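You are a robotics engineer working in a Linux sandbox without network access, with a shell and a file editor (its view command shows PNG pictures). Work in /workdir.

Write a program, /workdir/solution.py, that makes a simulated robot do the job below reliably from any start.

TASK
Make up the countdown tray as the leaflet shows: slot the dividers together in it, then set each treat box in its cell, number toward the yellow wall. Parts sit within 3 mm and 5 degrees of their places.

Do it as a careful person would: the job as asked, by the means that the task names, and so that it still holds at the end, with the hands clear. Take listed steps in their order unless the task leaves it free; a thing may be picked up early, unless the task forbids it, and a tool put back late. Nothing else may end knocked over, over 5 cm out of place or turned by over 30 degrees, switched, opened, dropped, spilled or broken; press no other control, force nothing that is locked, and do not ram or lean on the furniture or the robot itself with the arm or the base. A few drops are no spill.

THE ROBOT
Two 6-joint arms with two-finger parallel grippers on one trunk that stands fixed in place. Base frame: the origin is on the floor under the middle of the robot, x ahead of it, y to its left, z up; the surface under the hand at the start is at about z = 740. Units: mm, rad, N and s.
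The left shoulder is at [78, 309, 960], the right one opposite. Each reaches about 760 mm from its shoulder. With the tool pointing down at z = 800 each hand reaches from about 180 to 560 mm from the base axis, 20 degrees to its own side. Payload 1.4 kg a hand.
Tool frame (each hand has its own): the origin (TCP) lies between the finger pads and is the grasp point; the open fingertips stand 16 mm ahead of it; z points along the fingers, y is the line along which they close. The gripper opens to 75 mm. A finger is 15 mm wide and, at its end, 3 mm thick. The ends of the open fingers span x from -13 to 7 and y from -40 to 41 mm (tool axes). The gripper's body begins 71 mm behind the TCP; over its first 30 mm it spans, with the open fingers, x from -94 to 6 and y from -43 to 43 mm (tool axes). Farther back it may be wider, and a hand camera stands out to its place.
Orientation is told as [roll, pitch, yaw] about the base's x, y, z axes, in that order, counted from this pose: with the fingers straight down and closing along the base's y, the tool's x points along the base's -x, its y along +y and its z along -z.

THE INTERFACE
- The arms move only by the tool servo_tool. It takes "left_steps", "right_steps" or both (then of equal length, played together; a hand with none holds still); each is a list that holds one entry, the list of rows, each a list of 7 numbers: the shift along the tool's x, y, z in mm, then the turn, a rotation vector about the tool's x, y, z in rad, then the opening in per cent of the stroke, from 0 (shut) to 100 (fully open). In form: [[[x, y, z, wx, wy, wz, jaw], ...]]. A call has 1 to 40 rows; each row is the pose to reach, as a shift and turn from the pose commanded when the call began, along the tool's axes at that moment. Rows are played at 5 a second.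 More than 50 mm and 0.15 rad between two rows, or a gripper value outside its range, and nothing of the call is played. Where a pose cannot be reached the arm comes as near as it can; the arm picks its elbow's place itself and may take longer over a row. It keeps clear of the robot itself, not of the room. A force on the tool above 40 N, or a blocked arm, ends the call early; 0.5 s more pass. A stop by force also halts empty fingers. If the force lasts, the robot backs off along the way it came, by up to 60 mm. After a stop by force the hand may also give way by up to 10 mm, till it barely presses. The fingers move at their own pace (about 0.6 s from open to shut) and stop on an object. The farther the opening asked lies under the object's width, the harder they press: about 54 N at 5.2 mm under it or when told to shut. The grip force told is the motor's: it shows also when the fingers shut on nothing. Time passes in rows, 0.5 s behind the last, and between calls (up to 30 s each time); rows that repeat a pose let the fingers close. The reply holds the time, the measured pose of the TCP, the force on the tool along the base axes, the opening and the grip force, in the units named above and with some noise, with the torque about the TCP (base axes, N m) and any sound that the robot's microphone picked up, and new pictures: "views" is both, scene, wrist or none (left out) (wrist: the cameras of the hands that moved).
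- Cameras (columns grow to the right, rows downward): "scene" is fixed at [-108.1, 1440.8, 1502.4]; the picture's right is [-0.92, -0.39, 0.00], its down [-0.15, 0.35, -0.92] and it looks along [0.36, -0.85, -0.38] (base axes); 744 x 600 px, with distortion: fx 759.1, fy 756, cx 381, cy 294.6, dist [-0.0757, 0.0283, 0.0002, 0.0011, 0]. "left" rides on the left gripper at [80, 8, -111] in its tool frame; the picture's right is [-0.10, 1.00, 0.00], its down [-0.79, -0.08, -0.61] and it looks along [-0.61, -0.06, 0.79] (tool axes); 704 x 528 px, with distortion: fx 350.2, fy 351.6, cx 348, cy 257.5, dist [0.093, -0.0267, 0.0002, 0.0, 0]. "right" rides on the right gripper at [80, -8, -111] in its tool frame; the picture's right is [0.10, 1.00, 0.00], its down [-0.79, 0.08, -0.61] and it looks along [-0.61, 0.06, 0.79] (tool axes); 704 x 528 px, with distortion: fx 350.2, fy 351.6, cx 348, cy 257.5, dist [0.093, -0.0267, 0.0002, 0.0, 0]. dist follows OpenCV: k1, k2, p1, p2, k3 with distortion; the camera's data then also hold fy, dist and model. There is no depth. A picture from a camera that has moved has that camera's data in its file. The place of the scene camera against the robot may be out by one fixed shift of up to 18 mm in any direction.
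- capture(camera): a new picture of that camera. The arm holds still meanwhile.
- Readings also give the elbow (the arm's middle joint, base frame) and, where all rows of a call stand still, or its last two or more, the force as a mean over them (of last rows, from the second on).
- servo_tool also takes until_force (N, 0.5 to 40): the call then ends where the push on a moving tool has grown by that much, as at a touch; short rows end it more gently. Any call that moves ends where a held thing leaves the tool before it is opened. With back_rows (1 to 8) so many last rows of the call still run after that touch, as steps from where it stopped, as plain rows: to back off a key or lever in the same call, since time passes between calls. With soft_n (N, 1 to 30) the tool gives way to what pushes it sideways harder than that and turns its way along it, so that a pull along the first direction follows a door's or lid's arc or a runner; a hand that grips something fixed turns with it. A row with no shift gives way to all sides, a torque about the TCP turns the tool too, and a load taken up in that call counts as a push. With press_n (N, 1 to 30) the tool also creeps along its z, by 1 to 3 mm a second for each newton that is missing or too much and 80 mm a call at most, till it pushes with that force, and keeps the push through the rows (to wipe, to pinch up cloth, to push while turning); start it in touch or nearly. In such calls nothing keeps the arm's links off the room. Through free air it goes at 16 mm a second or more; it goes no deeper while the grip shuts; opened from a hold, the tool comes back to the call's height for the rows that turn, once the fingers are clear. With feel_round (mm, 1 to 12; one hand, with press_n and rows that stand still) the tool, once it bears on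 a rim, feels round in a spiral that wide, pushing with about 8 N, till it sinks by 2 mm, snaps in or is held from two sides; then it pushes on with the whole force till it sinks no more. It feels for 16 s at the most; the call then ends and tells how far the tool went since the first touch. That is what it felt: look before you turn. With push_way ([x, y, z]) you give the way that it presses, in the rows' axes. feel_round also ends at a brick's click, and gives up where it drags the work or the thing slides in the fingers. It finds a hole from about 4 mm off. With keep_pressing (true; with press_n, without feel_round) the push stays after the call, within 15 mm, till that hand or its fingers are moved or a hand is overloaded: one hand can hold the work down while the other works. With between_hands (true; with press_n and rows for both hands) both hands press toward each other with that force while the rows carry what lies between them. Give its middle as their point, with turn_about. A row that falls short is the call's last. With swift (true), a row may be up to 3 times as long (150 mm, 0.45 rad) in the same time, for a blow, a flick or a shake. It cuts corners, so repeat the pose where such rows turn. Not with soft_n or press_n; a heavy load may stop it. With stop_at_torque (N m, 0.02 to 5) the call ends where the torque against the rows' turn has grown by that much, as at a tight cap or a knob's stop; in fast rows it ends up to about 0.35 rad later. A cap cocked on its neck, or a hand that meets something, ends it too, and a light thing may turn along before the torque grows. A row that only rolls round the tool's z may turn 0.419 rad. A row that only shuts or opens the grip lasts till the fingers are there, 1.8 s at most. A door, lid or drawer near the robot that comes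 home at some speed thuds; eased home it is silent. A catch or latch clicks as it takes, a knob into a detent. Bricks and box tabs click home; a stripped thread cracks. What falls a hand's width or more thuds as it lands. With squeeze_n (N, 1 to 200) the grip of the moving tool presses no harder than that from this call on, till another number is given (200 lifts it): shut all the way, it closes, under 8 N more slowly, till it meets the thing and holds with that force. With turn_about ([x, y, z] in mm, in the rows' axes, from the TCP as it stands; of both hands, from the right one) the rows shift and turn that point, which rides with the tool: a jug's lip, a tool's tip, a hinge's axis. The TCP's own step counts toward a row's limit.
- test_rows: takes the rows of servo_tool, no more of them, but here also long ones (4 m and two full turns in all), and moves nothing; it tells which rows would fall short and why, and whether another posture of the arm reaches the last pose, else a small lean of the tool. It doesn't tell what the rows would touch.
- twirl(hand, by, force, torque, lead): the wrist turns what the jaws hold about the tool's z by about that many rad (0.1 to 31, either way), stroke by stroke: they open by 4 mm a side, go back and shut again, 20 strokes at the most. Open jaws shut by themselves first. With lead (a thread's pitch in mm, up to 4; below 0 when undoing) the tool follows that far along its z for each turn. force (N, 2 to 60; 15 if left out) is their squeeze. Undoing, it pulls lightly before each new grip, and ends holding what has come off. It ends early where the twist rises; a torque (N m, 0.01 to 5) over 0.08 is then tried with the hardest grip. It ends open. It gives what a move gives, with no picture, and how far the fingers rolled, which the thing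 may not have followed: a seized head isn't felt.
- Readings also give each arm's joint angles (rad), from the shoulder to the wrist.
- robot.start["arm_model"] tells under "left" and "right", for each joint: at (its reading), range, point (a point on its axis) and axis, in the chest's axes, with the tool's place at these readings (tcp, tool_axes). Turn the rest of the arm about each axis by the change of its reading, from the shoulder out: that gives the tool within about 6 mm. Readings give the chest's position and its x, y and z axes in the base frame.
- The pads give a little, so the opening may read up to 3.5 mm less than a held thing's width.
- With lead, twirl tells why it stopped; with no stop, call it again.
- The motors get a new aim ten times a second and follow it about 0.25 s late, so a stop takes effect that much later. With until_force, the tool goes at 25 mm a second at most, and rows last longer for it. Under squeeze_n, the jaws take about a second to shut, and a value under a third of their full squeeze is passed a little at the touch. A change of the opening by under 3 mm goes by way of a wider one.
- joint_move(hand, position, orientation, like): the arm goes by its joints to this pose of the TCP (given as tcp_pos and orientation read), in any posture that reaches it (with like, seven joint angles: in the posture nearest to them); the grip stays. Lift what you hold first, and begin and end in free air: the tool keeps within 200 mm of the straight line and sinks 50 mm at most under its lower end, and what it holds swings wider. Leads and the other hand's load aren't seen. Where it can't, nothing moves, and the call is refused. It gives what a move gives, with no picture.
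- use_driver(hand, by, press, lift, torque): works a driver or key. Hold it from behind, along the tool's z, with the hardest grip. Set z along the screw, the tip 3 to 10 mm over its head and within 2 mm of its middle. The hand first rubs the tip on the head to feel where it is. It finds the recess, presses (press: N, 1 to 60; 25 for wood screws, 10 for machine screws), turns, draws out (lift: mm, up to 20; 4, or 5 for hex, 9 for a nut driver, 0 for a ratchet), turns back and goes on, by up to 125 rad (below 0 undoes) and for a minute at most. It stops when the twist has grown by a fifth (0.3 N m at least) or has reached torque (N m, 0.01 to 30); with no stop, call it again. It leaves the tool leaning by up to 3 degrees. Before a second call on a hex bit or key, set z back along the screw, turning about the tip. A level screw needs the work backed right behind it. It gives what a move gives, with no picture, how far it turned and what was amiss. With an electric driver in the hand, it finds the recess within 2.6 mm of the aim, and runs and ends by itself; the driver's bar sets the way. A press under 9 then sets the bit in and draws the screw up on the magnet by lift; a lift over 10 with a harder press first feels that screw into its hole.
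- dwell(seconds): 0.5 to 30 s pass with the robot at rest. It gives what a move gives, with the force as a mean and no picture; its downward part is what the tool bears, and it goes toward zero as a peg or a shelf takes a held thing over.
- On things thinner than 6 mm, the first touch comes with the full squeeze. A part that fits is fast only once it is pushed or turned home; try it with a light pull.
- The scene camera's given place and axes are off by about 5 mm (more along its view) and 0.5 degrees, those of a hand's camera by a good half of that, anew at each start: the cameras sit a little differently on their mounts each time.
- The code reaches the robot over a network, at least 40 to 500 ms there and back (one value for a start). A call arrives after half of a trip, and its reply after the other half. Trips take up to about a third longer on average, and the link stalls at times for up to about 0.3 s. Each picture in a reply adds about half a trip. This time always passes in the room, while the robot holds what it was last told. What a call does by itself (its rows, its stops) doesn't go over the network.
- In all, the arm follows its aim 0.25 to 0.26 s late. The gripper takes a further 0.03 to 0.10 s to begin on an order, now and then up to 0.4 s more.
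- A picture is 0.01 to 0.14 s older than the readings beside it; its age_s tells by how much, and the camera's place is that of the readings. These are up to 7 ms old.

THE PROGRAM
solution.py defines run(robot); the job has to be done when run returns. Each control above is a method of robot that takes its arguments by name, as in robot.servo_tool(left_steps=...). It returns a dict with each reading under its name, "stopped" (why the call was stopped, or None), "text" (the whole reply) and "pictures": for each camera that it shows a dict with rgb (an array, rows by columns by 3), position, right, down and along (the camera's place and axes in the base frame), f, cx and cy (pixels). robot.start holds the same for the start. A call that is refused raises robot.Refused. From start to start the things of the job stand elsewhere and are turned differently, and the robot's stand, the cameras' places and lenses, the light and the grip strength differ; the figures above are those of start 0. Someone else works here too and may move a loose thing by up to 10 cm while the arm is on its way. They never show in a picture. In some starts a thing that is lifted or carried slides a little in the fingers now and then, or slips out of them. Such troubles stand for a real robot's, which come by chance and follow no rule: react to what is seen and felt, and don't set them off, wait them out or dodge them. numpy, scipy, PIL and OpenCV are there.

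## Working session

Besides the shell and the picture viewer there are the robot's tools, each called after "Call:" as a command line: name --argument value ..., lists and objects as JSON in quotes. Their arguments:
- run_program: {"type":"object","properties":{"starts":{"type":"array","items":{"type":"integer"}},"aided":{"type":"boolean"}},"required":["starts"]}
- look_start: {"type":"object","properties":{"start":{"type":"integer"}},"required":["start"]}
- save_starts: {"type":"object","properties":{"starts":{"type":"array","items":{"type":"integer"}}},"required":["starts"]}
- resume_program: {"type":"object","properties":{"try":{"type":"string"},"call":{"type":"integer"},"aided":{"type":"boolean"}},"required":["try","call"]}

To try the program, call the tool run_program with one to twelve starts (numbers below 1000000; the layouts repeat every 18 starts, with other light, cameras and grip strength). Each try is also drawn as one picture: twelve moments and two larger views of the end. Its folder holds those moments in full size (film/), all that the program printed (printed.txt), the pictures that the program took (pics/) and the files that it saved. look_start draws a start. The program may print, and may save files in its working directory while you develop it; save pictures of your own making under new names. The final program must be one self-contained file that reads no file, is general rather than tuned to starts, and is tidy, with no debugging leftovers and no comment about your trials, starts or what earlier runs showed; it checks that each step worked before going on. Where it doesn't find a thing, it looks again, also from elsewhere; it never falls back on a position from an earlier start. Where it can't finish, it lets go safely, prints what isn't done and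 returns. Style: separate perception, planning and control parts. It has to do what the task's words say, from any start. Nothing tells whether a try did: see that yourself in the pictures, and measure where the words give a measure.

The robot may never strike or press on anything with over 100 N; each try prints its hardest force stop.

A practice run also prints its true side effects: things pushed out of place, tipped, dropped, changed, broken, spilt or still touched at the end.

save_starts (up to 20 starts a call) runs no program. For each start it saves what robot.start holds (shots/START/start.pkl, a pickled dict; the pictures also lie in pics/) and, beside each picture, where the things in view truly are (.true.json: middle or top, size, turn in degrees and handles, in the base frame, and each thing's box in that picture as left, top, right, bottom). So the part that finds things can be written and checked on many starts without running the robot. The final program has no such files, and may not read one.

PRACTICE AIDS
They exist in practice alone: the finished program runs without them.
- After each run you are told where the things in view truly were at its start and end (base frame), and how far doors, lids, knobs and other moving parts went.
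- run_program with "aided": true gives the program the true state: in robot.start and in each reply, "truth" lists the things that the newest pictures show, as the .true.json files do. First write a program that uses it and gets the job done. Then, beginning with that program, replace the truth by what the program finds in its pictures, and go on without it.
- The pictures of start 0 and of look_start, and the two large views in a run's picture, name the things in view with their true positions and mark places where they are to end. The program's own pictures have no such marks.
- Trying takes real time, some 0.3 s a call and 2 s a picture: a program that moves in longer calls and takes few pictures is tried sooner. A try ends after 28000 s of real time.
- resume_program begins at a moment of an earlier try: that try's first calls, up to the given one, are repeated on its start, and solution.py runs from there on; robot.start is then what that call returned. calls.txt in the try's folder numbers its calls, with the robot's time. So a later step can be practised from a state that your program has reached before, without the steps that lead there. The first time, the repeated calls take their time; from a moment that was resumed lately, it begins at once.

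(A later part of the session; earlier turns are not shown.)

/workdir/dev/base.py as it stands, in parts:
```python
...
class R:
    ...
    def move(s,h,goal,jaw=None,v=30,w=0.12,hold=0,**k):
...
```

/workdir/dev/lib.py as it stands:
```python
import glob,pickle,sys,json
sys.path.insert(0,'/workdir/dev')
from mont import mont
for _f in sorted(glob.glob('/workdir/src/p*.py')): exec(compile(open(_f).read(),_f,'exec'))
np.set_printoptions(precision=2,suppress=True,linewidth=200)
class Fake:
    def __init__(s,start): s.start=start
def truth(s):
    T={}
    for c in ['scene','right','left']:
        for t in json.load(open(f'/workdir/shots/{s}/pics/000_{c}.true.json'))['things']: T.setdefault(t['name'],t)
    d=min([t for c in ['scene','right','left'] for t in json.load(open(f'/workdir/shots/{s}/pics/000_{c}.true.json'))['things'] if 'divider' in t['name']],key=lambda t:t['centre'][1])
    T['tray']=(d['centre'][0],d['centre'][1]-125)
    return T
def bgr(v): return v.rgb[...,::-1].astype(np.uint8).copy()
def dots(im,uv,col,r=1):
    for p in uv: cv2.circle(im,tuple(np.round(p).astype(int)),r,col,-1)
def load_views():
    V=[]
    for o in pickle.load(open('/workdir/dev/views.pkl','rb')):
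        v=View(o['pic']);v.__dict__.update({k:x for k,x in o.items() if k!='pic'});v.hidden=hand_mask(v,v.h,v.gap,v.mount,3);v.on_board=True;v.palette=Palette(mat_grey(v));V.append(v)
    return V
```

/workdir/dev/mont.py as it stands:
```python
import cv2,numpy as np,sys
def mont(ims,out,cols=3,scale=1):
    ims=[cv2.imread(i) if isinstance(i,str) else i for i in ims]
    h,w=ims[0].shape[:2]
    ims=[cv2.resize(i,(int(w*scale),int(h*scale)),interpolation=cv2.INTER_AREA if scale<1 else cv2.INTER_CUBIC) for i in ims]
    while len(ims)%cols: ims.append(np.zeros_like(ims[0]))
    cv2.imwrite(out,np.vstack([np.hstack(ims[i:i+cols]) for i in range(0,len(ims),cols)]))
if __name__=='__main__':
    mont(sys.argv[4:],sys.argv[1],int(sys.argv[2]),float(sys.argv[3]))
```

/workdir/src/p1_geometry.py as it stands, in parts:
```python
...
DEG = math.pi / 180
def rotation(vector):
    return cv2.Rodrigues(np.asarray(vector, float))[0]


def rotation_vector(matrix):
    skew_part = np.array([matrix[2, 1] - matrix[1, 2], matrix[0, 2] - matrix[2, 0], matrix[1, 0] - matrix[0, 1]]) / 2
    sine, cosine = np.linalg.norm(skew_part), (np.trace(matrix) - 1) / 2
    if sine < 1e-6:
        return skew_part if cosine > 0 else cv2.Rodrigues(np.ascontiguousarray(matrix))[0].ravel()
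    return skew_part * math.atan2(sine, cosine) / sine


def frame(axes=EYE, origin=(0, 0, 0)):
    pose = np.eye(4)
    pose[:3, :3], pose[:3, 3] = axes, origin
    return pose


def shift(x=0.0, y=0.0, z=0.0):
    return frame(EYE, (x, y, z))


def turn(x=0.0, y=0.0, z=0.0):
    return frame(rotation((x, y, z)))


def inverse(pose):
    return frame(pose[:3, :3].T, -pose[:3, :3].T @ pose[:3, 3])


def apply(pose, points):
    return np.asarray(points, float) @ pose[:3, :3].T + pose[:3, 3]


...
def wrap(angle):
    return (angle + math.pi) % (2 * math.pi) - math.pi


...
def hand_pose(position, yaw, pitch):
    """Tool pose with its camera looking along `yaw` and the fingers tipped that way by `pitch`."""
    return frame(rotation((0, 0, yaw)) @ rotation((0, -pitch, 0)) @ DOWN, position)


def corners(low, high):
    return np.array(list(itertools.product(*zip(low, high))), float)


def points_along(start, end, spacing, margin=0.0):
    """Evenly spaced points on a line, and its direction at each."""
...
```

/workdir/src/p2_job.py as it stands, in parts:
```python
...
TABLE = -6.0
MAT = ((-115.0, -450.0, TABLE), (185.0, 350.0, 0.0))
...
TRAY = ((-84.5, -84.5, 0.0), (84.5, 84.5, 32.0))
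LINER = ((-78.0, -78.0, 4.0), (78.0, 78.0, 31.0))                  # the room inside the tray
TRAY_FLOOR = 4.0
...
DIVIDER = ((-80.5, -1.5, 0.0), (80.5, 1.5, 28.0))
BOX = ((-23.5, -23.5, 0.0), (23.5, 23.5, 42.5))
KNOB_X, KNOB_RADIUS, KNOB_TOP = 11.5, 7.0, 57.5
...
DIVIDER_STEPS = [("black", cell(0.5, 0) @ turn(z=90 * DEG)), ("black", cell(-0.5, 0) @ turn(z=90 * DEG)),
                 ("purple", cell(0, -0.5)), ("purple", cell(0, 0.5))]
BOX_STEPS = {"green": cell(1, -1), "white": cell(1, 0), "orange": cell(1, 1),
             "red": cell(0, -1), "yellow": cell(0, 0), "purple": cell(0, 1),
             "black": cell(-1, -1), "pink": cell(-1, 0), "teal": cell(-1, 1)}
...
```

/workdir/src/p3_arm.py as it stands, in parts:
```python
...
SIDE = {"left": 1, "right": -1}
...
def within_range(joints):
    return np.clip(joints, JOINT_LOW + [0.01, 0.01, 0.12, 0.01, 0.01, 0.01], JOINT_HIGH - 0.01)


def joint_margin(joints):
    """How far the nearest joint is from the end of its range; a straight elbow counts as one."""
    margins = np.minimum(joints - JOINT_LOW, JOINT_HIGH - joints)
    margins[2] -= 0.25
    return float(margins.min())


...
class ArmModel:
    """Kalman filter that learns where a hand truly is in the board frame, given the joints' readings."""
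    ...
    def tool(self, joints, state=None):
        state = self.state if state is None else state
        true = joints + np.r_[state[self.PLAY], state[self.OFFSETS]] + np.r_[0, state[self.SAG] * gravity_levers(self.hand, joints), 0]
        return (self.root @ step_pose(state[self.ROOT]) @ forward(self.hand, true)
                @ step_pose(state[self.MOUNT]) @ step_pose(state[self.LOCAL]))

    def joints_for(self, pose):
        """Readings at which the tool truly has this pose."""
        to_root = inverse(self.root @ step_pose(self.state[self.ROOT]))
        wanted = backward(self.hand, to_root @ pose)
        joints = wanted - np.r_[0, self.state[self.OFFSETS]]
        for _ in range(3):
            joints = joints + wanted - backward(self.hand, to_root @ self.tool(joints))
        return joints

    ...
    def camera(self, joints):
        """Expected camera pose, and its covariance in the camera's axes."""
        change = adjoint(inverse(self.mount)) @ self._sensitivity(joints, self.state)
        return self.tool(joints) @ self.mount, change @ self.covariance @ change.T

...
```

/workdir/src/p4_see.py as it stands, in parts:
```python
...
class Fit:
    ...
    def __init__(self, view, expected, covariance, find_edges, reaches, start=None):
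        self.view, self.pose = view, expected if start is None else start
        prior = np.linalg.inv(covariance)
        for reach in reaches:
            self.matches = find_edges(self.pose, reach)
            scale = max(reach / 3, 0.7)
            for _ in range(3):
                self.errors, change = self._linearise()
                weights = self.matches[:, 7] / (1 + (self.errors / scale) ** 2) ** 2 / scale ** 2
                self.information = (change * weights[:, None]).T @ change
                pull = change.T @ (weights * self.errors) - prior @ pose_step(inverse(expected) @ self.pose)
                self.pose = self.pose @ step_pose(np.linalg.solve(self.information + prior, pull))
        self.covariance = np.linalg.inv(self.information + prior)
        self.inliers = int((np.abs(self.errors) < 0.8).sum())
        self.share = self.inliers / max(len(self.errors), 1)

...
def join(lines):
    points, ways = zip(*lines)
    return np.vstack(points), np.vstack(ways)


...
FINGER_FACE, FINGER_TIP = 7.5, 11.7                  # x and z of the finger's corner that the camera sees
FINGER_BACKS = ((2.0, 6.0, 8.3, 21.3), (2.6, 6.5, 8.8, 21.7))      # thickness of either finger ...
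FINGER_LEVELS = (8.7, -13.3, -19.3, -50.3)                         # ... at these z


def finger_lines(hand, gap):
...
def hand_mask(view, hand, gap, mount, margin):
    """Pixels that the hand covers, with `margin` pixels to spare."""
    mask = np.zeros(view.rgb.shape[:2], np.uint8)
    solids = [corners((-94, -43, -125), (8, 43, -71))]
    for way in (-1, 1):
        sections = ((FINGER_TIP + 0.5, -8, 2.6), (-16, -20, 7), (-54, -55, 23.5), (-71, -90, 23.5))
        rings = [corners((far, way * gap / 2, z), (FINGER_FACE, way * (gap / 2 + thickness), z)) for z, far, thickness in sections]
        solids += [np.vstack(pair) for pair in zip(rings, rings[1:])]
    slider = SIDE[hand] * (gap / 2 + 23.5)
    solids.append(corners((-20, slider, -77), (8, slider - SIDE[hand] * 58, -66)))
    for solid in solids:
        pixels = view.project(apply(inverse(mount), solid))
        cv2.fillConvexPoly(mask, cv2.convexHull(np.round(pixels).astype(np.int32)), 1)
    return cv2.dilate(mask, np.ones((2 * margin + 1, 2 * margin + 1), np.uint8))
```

View /workdir/pics/a.png

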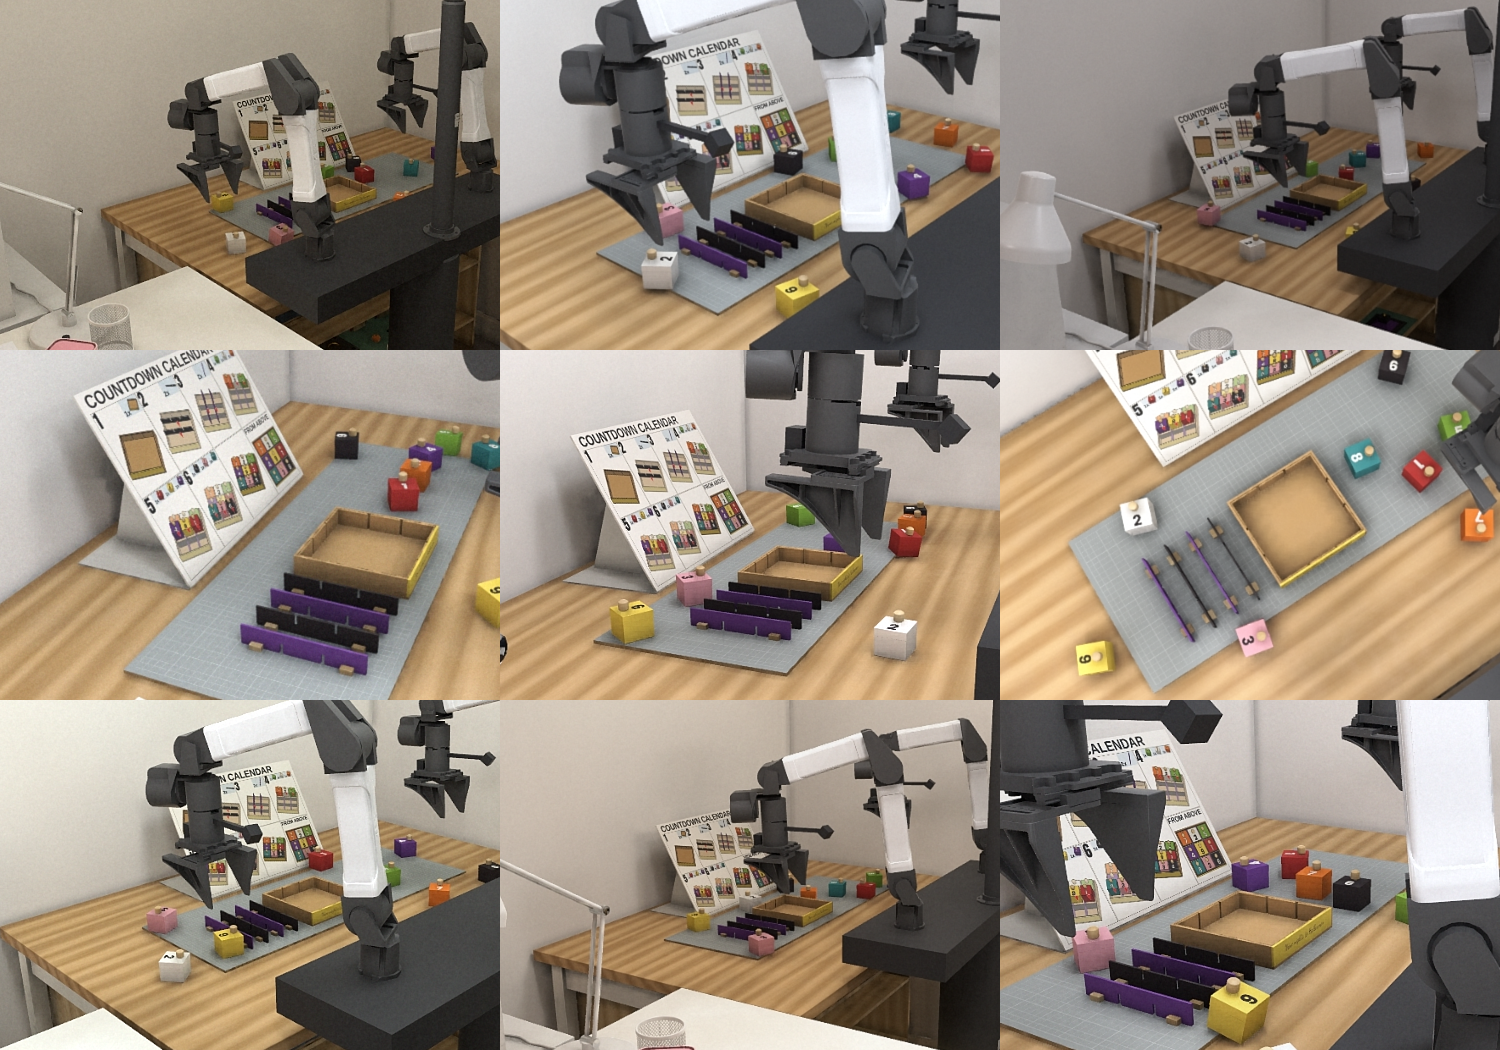

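```bash
cd /workdir; cat > src/p5_plan.py <<'E'
# ======================================================================================
# Planning: what stands where, which grasp to take, and which way to go
# ======================================================================================

TRAY_WALL = ((LINER[1][0], TRAY[0][1], 0.0), TRAY[1])
TRAY_BOTTOM = (TRAY[0], (TRAY[1][0], TRAY[1][1], TRAY_FLOOR))
KNOB = ((KNOB_X - KNOB_RADIUS, -KNOB_RADIUS, BOX[1][2]), (KNOB_X + KNOB_RADIUS, KNOB_RADIUS, KNOB_TOP))
FURNITURE = [(np.eye(4), MAT), (np.eye(4), ((-900, -1500, -100), (900, 1500, TABLE))),
             (shift(210, 0, TABLE) @ turn(y=35 * DEG), ((0, -330, 0), (60, 250, 330)))]       # mat, table, leaflet
ROBOT_BODY = [((-200, -460, 700), (175, 460, 900)), ((-200, -380, 700), (125, 380, 1050))]   # in the base frame
FINGER_REACH = 16.0                                  # of the fingertips beyond the TCP
DIVIDER_OPENING, KNOB_OPENING = 20.0, 32.0
YAWS = np.arange(0, 360, 15) * DEG
PITCHES = np.array([-20, -10, 0, 8, 16, 24, 32, 40, 48, 56]) * DEG
STAGING_X, STAGING_YS = -168.0, (0, 60, -60, 130, -130, 220, -220, 320, -320)    # board x, and y in the base frame


class Part:
    """A divider or a box: its place in the tray's frame, and its pose where it was last seen loose."""

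    def __init__(self, colour, shape, place):
        self.colour, self.shape, self.place = colour, shape, place
        self.name = colour + (" treat box" if shape is BOX else " divider")
        self.pose, self.seated = None, False


class Scene:
    """What is known of the things on the table."""

    def __init__(self):
        self.tray = np.eye(4)
        self.base = None                             # the robot's base frame
        self.dividers = [Part(colour, DIVIDER, place) for colour, place in DIVIDER_STEPS]
        self.boxes = [Part(colour, BOX, place) for colour, place in BOX_STEPS.items()]

    def blocks(self, skip=None):
        """All obstacles but one part, as poses and bounds."""
        blocks = FURNITURE + [(self.base, bounds) for bounds in ROBOT_BODY] + [(self.tray, TRAY_BOTTOM)]
        blocks += [(self.tray @ turn(z=quarter * 90 * DEG), TRAY_WALL) for quarter in range(4)]
        for part in self.dividers + self.boxes:
            pose = self.tray @ part.place if part.seated else part.pose
            if part is not skip and pose is not None:
                blocks += [(pose, bounds) for bounds in ((BOX, KNOB) if part.shape is BOX else (DIVIDER,))]
        return blocks


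def hand_balls(hand, gap):
    """Balls, as rows of centre and radius in the tool frame, that stand for the hand and its camera."""
    balls = [(90, 8 * SIDE[hand], -120, 28), (45, 0, -110, 15), (-44, 0, -166, 80)]
    balls += [(x, y, -75, 14) for x in (-85, -55, -25, 0) for y in (-50, -25, 0, 25, 50)]
    levels, fars, thicknesses = np.array(FINGER_SECTIONS[::-1]).T
    for z in (FINGER_REACH, 10, 4, -3, -10, -18, -28, -40, -54):
        far, thickness = np.interp(z, levels, fars), np.interp(z, levels, thicknesses)
        balls += [(x, way * (gap / 2 + thickness), z, 0) for way in (-1, 1) for x in (far, (far + FINGER_FACE) / 2, FINGER_FACE)]
    return np.array(balls, float)


def part_balls(shape, held):
    """Points on the lower edges of a held part, as balls in the tool frame."""
    feet = corners(shape[0], (*shape[1][:2], 0))[[0, 2, 6, 4, 0]]
    points = np.vstack([feet] + [points_along(a, b, 10)[0] for a, b in zip(feet, feet[1:])])
    return np.c_[apply(held, points), np.zeros(len(points))]


def clearance(poses, balls, blocks):
    """For each tool pose, the least distance between the balls and the blocks."""
    poses = np.array(poses)
    centres = np.einsum("nij,mj->nmi", poses[:, :3, :3], balls[:, :3]) + poses[:, None, :3, 3]
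    least = np.full(len(poses), np.inf)
    for pose, (low, high) in blocks:
        local = apply(inverse(pose), centres)
        outside = np.maximum(np.maximum(low - local, local - high), 0)
        least = np.minimum(least, (np.sqrt((outside ** 2).sum(-1)) - balls[:, 3]).min(1))
    return least


def posture_cost(model, pose):
    joints = model.joints_for(pose, rounds=0)
    margin = joint_margin(joints)
    return 0.12 / margin + 0.15 * joints[5] ** 2 + 0.5 * (joints[4] - math.pi / 2) ** 2 if margin > 0.05 else math.inf


def working_costs(model, poses, gap, blocks):
    """How awkward it is to work at each of these tool poses, and to leave it upward."""
    costs = np.array([posture_cost(model, pose) for pose in poses])
    usable = np.flatnonzero(np.isfinite(costs))
    if len(usable):
        room = clearance([poses[index] for index in usable], hand_balls(model.hand, gap), blocks)
        costs[usable] += np.where(room > 2, 4 / np.maximum(room, 1) ** 1.3, np.inf)
        costs[usable] += [0.3 * posture_cost(model, shift(z=65) @ poses[index]) for index in usable]
    return costs


class Move:
    """One transfer of a part. The grasp is the tool's pose in the part's frame; `goal` is None for its place in the tray."""

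    def __init__(self, cost, hand, grasp, goal=None, flip=0.0):
        self.cost, self.hand, self.grasp, self.goal, self.flip = cost, hand, grasp, goal, flip


def divider_grasp(offset, pitch):
    return hand_pose((offset, 0, 15 + 4 * math.sin(abs(pitch))), 0, pitch) @ shift(z=-FINGER_REACH)


def plan_divider(scene, models, part):
    """The easiest way to take a divider from the rack to its grooves, or None."""
    choices = list(itertools.product((-50, -42, -10, -5, 0, 5), np.arange(-10, 46, 5) * DEG))
    grasps = [divider_grasp(*choice) for choice in choices]
    own = np.array([(pitch / (30 * DEG)) ** 2 + (offset / 35) ** 2 for offset, pitch in choices])
    blocks, moves = scene.blocks(part), []
    for hand, model in models.items():
        picks = working_costs(model, [part.pose @ grasp for grasp in grasps], DIVIDER_OPENING, blocks)
        for flip in (0.0, math.pi):
            slot = scene.tray @ part.place @ turn(z=flip)
            costs = own + 0.5 * picks + working_costs(model, [slot @ grasp for grasp in grasps], 10, blocks)
            moves.append(Move(costs.min(), hand, grasps[costs.argmin()], flip=flip))
    return cheapest(moves)


def knob_grasp(yaw, pitch):
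    """The fingertips' lowest corner comes to lie on the knob's axis, just over the lid."""
    return hand_pose((KNOB_X, 0, BOX[1][2] + 3), yaw, pitch) @ shift(-FINGER_FACE * np.clip(pitch / (30 * DEG), -1, 1), 0, -FINGER_REACH)


def plan_box(scene, models, part, detour_cost):
    """The easiest way to take a box to its cell, or to a free spot for a new grasp; None if there is none."""
    grasps = [[knob_grasp(yaw, pitch) for pitch in PITCHES] for yaw in YAWS]
    blocks = scene.blocks(part)

    def table(pose):
        poses = [pose @ grasp for row in grasps for grasp in row]
        return {hand: working_costs(model, poses, KNOB_OPENING, blocks).reshape(len(YAWS), -1) for hand, model in models.items()}

    def best(costs, hand, goal=None, extra=0.0):
        yaw, pitch = np.unravel_index(costs.argmin(), costs.shape)
        return Move(costs.min() + extra, hand, grasps[yaw][pitch], goal)

    tipping = (PITCHES / (35 * DEG)) ** 2
    picks = {hand: 0.5 * costs + 0.3 * tipping for hand, costs in table(part.pose).items()}
    places = {hand: costs + tipping for hand, costs in table(scene.tray @ part.place).items()}
    moves = [best(picks[hand] + places[hand], hand) for hand in models]
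    if min(move.cost for move in moves) > min(costs.min() for costs in places.values()) + detour_cost:
        for spot in staging_spots(scene, blocks):
            stays = table(spot @ shift(-KNOB_X))
            for steps, yaw in enumerate(YAWS):
                turned = {hand: 0.4 * np.roll(costs, -steps, axis=0) for hand, costs in stays.items()}
                onward = min((turned[hand] + places[hand]).min() for hand in models) + detour_cost
                moves += [best(picks[hand] + turned[hand], hand, spot @ turn(z=yaw) @ shift(-KNOB_X), onward) for hand in models]
    return cheapest(moves)


def staging_spots(scene, blocks):
    """Free places on the table, in front of the mat, for the knob of a box."""
    spots = [shift(STAGING_X, apply(scene.base, (STAGING_X - scene.base[0, 3], y, 0))[1], TABLE) for y in STAGING_YS]
    raised = [block for block in blocks if block[1][1][2] > 0]
    return [spot for spot, room in zip(spots, clearance(spots, np.array([[0, 0, 25, 43.0]]), raised)) if room > 12]


def cheapest(moves):
    return min((move for move in moves if math.isfinite(move.cost)), key=lambda move: move.cost, default=None)


def sweep(model, start, end, bow):
    """Tool poses from one to another: on a straight line, or with `bow` 1 on an arc about the shoulder."""
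    root = model.root[:3, 3] * (1, 1, 0)

    def polar(pose):
        x, y, z = pose[:3, 3] - root
        return np.array([math.hypot(x, y), math.atan2(y, x), z, wrap(math.atan2(-pose[0, 1], pose[1, 1]) - math.atan2(y, x))])

    first, last = polar(start), polar(end)
    tips = [rotation((0, 0, -ends[1] - ends[3])) @ pose[:3, :3] for ends, pose in ((first, start), (last, end))]
    tipping = rotation_vector(tips[0].T @ tips[1])
    angle = math.hypot(last[1] + last[3] - first[1] - first[3], np.linalg.norm(tipping))
    poses = []
    for share in np.linspace(0, 1, 2 + int(max(np.linalg.norm((end - start)[:3, 3]) / 38, angle / 0.115))):
        radius, azimuth, z, yaw = first + share * (last - first)
        arc = root + (radius * math.cos(azimuth), radius * math.sin(azimuth), z)
        position = bow * arc + (1 - bow) * (start + share * (end - start))[:3, 3]
        poses.append(frame(rotation((0, 0, azimuth + yaw)) @ tips[0] @ rotation(share * tipping), position))
    return poses


def plan_route(model, start, goal, balls, blocks):
    """Joint readings for the lowest clear way: straight up, across, and straight down. None if there is no way."""
    routes = []
    for height, bow in itertools.product(min(start[2, 3], goal[2, 3]) + np.arange(0, 181, 12), (0, 1)):
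        poses = sweep(model, *(shift(z=max(0, height - pose[2, 3])) @ pose for pose in (start, goal)), bow)
        path = np.array([within_range(model.joints_for(pose, rounds=1)) for pose in poses])
        room = clearance([model.tool(joints) for joints in path], balls, blocks).min()
        if np.abs(np.diff(path, axis=0)).max() < 0.6:
            routes.append((room, [path[0], *path, path[-1], model.joints_for(goal)]))
            if room > 14:
                break
    room, path = max(routes, key=lambda route: route[0], default=(0, None))
    return path if room > 4 else None


E
python - <<'E'
import re
p='/workdir/src/p3_arm.py';s=open(p).read()
s=s.replace('''    def joints_for(self, pose):
        """Readings at which the tool truly has this pose."""''','''    def joints_for(self, pose, rounds=3):
        """Readings at which the tool truly has this pose; fewer rounds give a rougher answer."""''').replace("        for _ in range(3):\n            joints = joints + wanted","        for _ in range(rounds):\n            joints = joints + wanted")
s=s.replace('''        joints = wanted - np.r_[0, self.state[self.OFFSETS]]
''','''        joints = wanted - np.r_[0, self.state[self.OFFSETS]]
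''')
open(p,'w').write(s)
p='/workdir/src/p4_see.py';s=open(p).read()
s=s.replace('''FINGER_LEVELS = (8.7, -13.3, -19.3, -50.3)                         # ... at these z
''','''FINGER_LEVELS = (8.7, -13.3, -19.3, -50.3)                         # ... at these z
FINGER_SECTIONS = ((12.2, -8, 2.6), (-16, -20, 7), (-54, -55, 23.5), (-71, -90, 23.5))    # z, least x and thickness
''').replace('''        sections = ((FINGER_TIP + 0.5, -8, 2.6), (-16, -20, 7), (-54, -55, 23.5), (-71, -90, 23.5))
''','').replace("for z, far, thickness in sections]","for z, far, thickness in FINGER_SECTIONS]")
open(p,'w').write(s)
E
cat > dev/t21.py <<'E'
exec(open('/workdir/dev/lib.py').read())
import time
def setup(s):
    T=truth(s);tr=T['tray'];sc=Scene();sc.base=shift(-tr[0],-tr[1],-746)
    models={}
    for h in SIDE:
        m=ArmModel(h,np.eye(4));m.root=shift(-tr[0],-tr[1])@m.root;m.state[4]=0;models[h]=m
    for p,y in zip(sc.dividers,(125,209,167,251)): p.pose=shift(y=y)
    for p in sc.boxes:
        t=T.get(p.name)
        if t: p.pose=shift(t['centre'][0]-tr[0],t['centre'][1]-tr[1],t['foot_top_z'][0]-746+(2 if t['tilt'] else 0))@turn(z=(t['yaw']+90)*DEG)
    return sc,models,tr
def pit(g): return round(math.asin(np.clip(-g[2,0],-1,1))/DEG)
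if __name__=='__main__':
  for s in map(int,sys.argv[1:]):
    sc,models,tr=setup(s);t0=time.time();out=[]
    for p in sc.dividers:
        m=plan_divider(sc,models,p)
        if m is None: out.append('NONE');continue
        G=sc.tray@p.place@turn(z=m.flip);md=models[m.hand]
        r=plan_route(md,shift(z=15)@p.pose@m.grasp,shift(z=40)@G@m.grasp,np.vstack([hand_balls(m.hand,3),part_balls(DIVIDER,inverse(m.grasp))]),sc.blocks(p))
        out.append('%s%.1f p%d o%d h%s'%(m.hand[0],m.cost,pit(m.grasp),round(apply(m.grasp,(0,0,16))[0]),r and round((md.tool(r[len(r)//2])@inverse(m.grasp))[2,3])));p.seated=True
    print(s,tr,out);out=[]
    for p in sc.boxes:
        if p.pose is None: p.seated=True;continue
        o=p.colour
        for k in range(4):
            m=plan_box(sc,models,p,2.0+2*k)
            if m is None: o+=' NONE';break
            G=sc.tray@p.place if m.goal is None else m.goal;md=models[m.hand]
            r=plan_route(md,shift(z=15)@p.pose@m.grasp,shift(z=40)@G@m.grasp,np.vstack([hand_balls(m.hand,14),part_balls(BOX,inverse(m.grasp))]),sc.blocks(p))
            o+=' %s%.1f p%d h%s'%(m.hand[0],m.cost,pit(m.grasp),r and round((md.tool(r[len(r)//2])@inverse(m.grasp))[2,3]))
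            if m.goal is None: break
            p.pose=m.goal;o+=' >'
        p.seated=True;out.append(o)
    print('   ',' | '.join(out),round(time.time()-t0,1))
E
export OMP_NUM_THREADS=1; python dev/t21.py 0 1 2 3 4 5 6 7 8 > /tmp/o1 & python dev/t21.py 9 10 11 12 13 14 15 16 17 > /tmp/o2; wait; cat /tmp/o1 /tmp/o2
```

```text
0 (530.0, 45.0) ['l2.7 p35 o-5 h51', 'l1.2 p15 o-5 h51', 'l1.4 p20 o0 h51', 'l1.0 p15 o0 h51']
    white l3.1 p40 h69 | orange r3.6 p8 h28 > l1.6 p32 h69 | red r2.6 p32 h63 | yellow l4.1 p40 h87 > l1.5 p24 h81 | purple r3.5 p-10 h22 > l1.2 p16 h81 | black r1.5 p16 h69 | pink l1.0 p16 h71 | teal r3.3 p32 h69 > l0.8 p8 h69 4.8
1 (480.0, -155.0) ['r1.1 p10 o0 h51', 'r1.6 p20 o-5 h51', 'r0.9 p15 o0 h51', 'r1.9 p30 o0 h51']
    green r2.2 p32 h51 | white l3.0 p8 h69 > r0.9 p16 h69 | orange r1.8 p24 h81 | red r0.7 p8 h63 | yellow l3.3 p40 h51 > r0.7 p8 h69 | purple r1.9 p32 h81 | black r2.1 p32 h87 | pink r2.7 p-20 h27 | teal r1.8 p8 h87 4.2
2 (530.0, -5.0) ['l3.5 p40 o-10 h51', 'l1.6 p20 o-10 h51', 'l1.9 p30 o5 h51', 'l1.3 p20 o0 h51']
    green r2.2 p32 h75 | white l3.3 p40 h69 | orange r2.9 p40 h81 | red r2.8 p40 h75 | yellow l2.2 p32 h71 | purple r4.1 p40 h75 > l1.5 p24 h69 | black r1.1 p16 h63 | pink l3.8 p40 h71 > r1.3 p16 h69 | teal r1.5 p24 h87 4.0
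3 (480.0, -55.0) ['r1.8 p25 o-5 h51', 'l1.3 p20 o-5 h51', 'l2.0 p30 o5 h51', 'l1.2 p20 o0 h51']
    green r1.4 p24 h51 | white l2.2 p40 h63 | orange r1.6 p32 h81 | red r0.9 p8 h71 | yellow l2.3 p32 h69 | purple r1.3 p24 h87 | black r2.3 p40 h87 | pink l2.6 p32 h87 | teal r3.2 p40 h81 2.9
4 (480.0, -55.0) ['r1.8 p25 o-5 h51', 'l1.3 p20 o-5 h51', 'l2.0 p30 o5 h51', 'l1.2 p20 o0 h51']
    green r2.5 p32 h51 | white l3.5 p0 h28 > r1.2 p24 h69 | orange r3.7 p8 h57 > l1.7 p32 h69 | red r0.8 p8 h63 | yellow l2.1 p24 h69 | purple r1.4 p24 h87 | black r1.7 p8 h69 | pink l3.9 p40 h63 > r1.0 p8 h69 | teal r1.1 p16 h87 4.7
5 (530.0, 145.0) ['l1.6 p20 o-5 h51', 'l1.0 p5 o0 h51', 'l0.8 p15 o0 h51', 'l0.7 p10 o0 h51']
    green r3.4 p48 h81 | white l1.8 p32 h69 | orange l3.1 p40 h87 | red l1.7 p24 h63 | yellow l1.1 p16 h71 | purple r3.5 p24 h25 > l1.0 p16 h81 | black r3.9 p48 h63 > l1.0 p8 h69 | pink l2.3 p40 h87 | teal r3.7 p48 h87 > l0.8 p8 h69 5.6
6 (530.0, 195.0) ['l1.3 p10 o-5 h51', 'l1.0 p5 o-5 h51', 'l0.7 p10 o0 h51', 'l0.7 p10 o0 h51']
    green r3.5 p8 h59 > l1.3 p24 h57 | white l3.2 p48 h69 | orange r3.6 p24 h26 > l1.3 p24 h81 | red l1.7 p32 h63 | yellow l1.5 p16 h69 | purple r3.1 p16 h26 > l0.8 p16 h81 | black r3.6 p48 h51 > l0.8 p8 h69 | pink l0.9 p8 h69 | teal r2.9 p8 h26 > l0.7 p8 h81 6.2
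7 (530.0, 95.0) ['l2.1 p25 o-10 h51', 'l1.0 p10 o0 h51', 'l1.0 p15 o0 h51', 'l0.8 p15 o0 h51']
    green r3.9 p0 h22 > l1.8 p32 h57 | white l4.9 p48 h47 > l2.0 p32 h69 | orange r3.6 p16 h28 > l1.4 p24 h81 | red r4.8 p56 h75 > l1.7 p24 h69 | yellow l4.3 p48 h83 > l1.5 p16 h81 | purple r4.1 p48 h83 > l1.1 p16 h69 | black r1.8 p24 h71 | pink l3.6 p24 h57 > l1.1 p16 h69 | teal r3.4 p32 h75 > l0.9 p8 h69 8.7
8 (530.0, -5.0) ['l3.5 p40 o-10 h51', 'l1.6 p20 o-10 h51', 'l1.9 p30 o5 h51', 'l1.3 p20 o0 h51']
    green r3.6 p48 h51 | white l3.2 p40 h69 | orange r3.8 p8 h75 > l1.8 p32 h69 | red r2.2 p24 h71 | yellow l2.4 p40 h87 | purple r2.7 p32 h87 | black r1.6 p16 h63 | pink l4.1 p40 h87 > l1.5 p24 h69 4.1
9 (530.0, -5.0) ['l4.4 p35 o-42 h51', 'l1.6 p20 o-10 h51', 'l1.9 p30 o5 h51', 'l1.3 p20 o0 h51']
    green r1.7 p32 h75 | white l2.9 p40 h63 | orange r4.0 p0 h23 > l1.8 p32 h69 | red r3.6 p8 h25 > r1.4 p24 h69 | yellow l3.9 p8 h57 > l1.8 p32 h69 | purple r2.1 p32 h87 | black r2.3 p40 h75 | pink l1.6 p24 h71 | teal r1.8 p24 h87 4.0
10 (480.0, -5.0) ['l1.7 p25 o-5 h51', 'l0.9 p10 o-5 h51', 'l1.2 p20 o0 h51', 'l0.9 p15 o0 h51']
    green r4.3 p40 h87 > r1.7 p24 h57 | white l3.2 p40 h63 | orange r1.9 p32 h87 | yellow l3.8 p32 h63 > r1.3 p24 h69 | purple r3.1 p8 h26 > l1.0 p16 h69 | black r1.8 p-10 h69 | pink l1.9 p-10 h69 | teal r2.1 p-10 h81 4.8
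11 (530.0, -5.0) ['l3.5 p40 o-10 h51', 'l1.6 p20 o-10 h51', 'l1.9 p30 o5 h51', 'l1.3 p20 o0 h51']
    green r2.0 p32 h51 | white l4.2 p0 h81 > r2.2 p40 h69 | orange l2.3 p40 h81 | red r3.0 p48 h75 | yellow l3.3 p40 h63 | purple r2.8 p40 h87 | black r1.0 p16 h69 | pink l3.4 p40 h87 | teal r3.8 p40 h87 > l1.2 p16 h69 5.1
12 (480.0, 45.0) ['l1.2 p15 o-5 h51', 'l0.8 p5 o0 h51', 'l0.9 p15 o0 h51', 'l0.7 p10 o0 h51']
    green l3.0 p48 h51 | white l2.0 p32 h71 | orange r3.6 p16 h75 > l1.2 p16 h69 | red r2.0 p16 h75 | yellow l1.2 p16 h71 | purple r3.2 p-10 h23 > l0.8 p8 h81 | black r1.0 p16 h75 | pink l0.9 p8 h63 | teal r1.5 p24 h87 3.7
13 (530.0, 45.0) ['l2.7 p35 o-5 h51', 'l1.2 p15 o-5 h51', 'l1.4 p20 o0 h51', 'l1.0 p15 o0 h51']
    green r2.9 p40 h75 | white l3.1 p48 h63 | orange r4.1 p24 h26 > l1.7 p32 h81 | red r1.7 p32 h63 | yellow l4.2 p40 h63 > l1.6 p24 h81 | purple r3.4 p0 h29 > l1.2 p24 h81 | black r4.1 p48 h75 > l1.3 p24 h69 | pink l1.0 p16 h63 | teal r3.1 p16 h63 > l0.8 p8 h69 5.5
14 (480.0, -55.0) ['r1.8 p25 o-5 h51', 'l1.3 p20 o-5 h51', 'l2.0 p30 o5 h51', 'l1.2 p20 o0 h51']
    green r1.3 p16 h57 | white r1.9 p32 h69 | orange r1.7 p32 h87 | red r1.8 p8 h63 | yellow r1.6 p24 h71 | purple r2.1 p32 h87 | black r1.0 p0 h63 | pink l3.2 p32 h75 > r0.8 p8 h69 | teal r1.1 p8 h81 3.1
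15 (480.0, 95.0) ['l1.0 p5 o0 h51', 'l0.8 p5 o0 h51', 'l0.7 p10 o0 h51', 'l0.6 p5 o0 h51']
    green r1.9 p32 h75 | white l1.4 p24 h71 | orange r3.2 p48 h87 | red r3.1 p32 h81 | yellow l1.4 p16 h69 | purple r2.8 p40 h83 | black r1.1 p16 h63 | pink l3.3 p32 h87 | teal r3.1 p16 h51 > l0.7 p8 h81 5.8
16 (530.0, 95.0) ['l2.1 p25 o-10 h51', 'l1.0 p10 o0 h51', 'l1.0 p15 o0 h51', 'l0.8 p15 o0 h51']
    green l2.5 p40 h51 | white l3.7 p48 h63 | orange r3.7 p8 h25 > l1.4 p24 h81 | red r4.7 p56 h75 > l1.7 p24 h69 | yellow l1.2 p24 h63 | purple r3.7 p24 h25 > l1.1 p16 h81 | black r1.4 p24 h63 | pink l1.6 p32 h69 | teal r3.4 p48 h87 5.8
17 (480.0, 45.0) ['l1.2 p15 o-5 h51', 'l0.8 p5 o0 h51', 'l0.9 p15 o0 h51', 'l0.7 p10 o0 h51']
    green r4.1 p32 h51 > l1.7 p32 h57 | white l1.6 p24 h69 | orange r2.5 p40 h87 | red r3.3 p-10 h25 | yellow l2.9 p40 h87 | purple r2.3 p32 h87 | black r3.7 p48 h69 > l1.0 p8 h69 | pink l1.6 p24 h69 | teal r1.6 p24 h87 5.3
```

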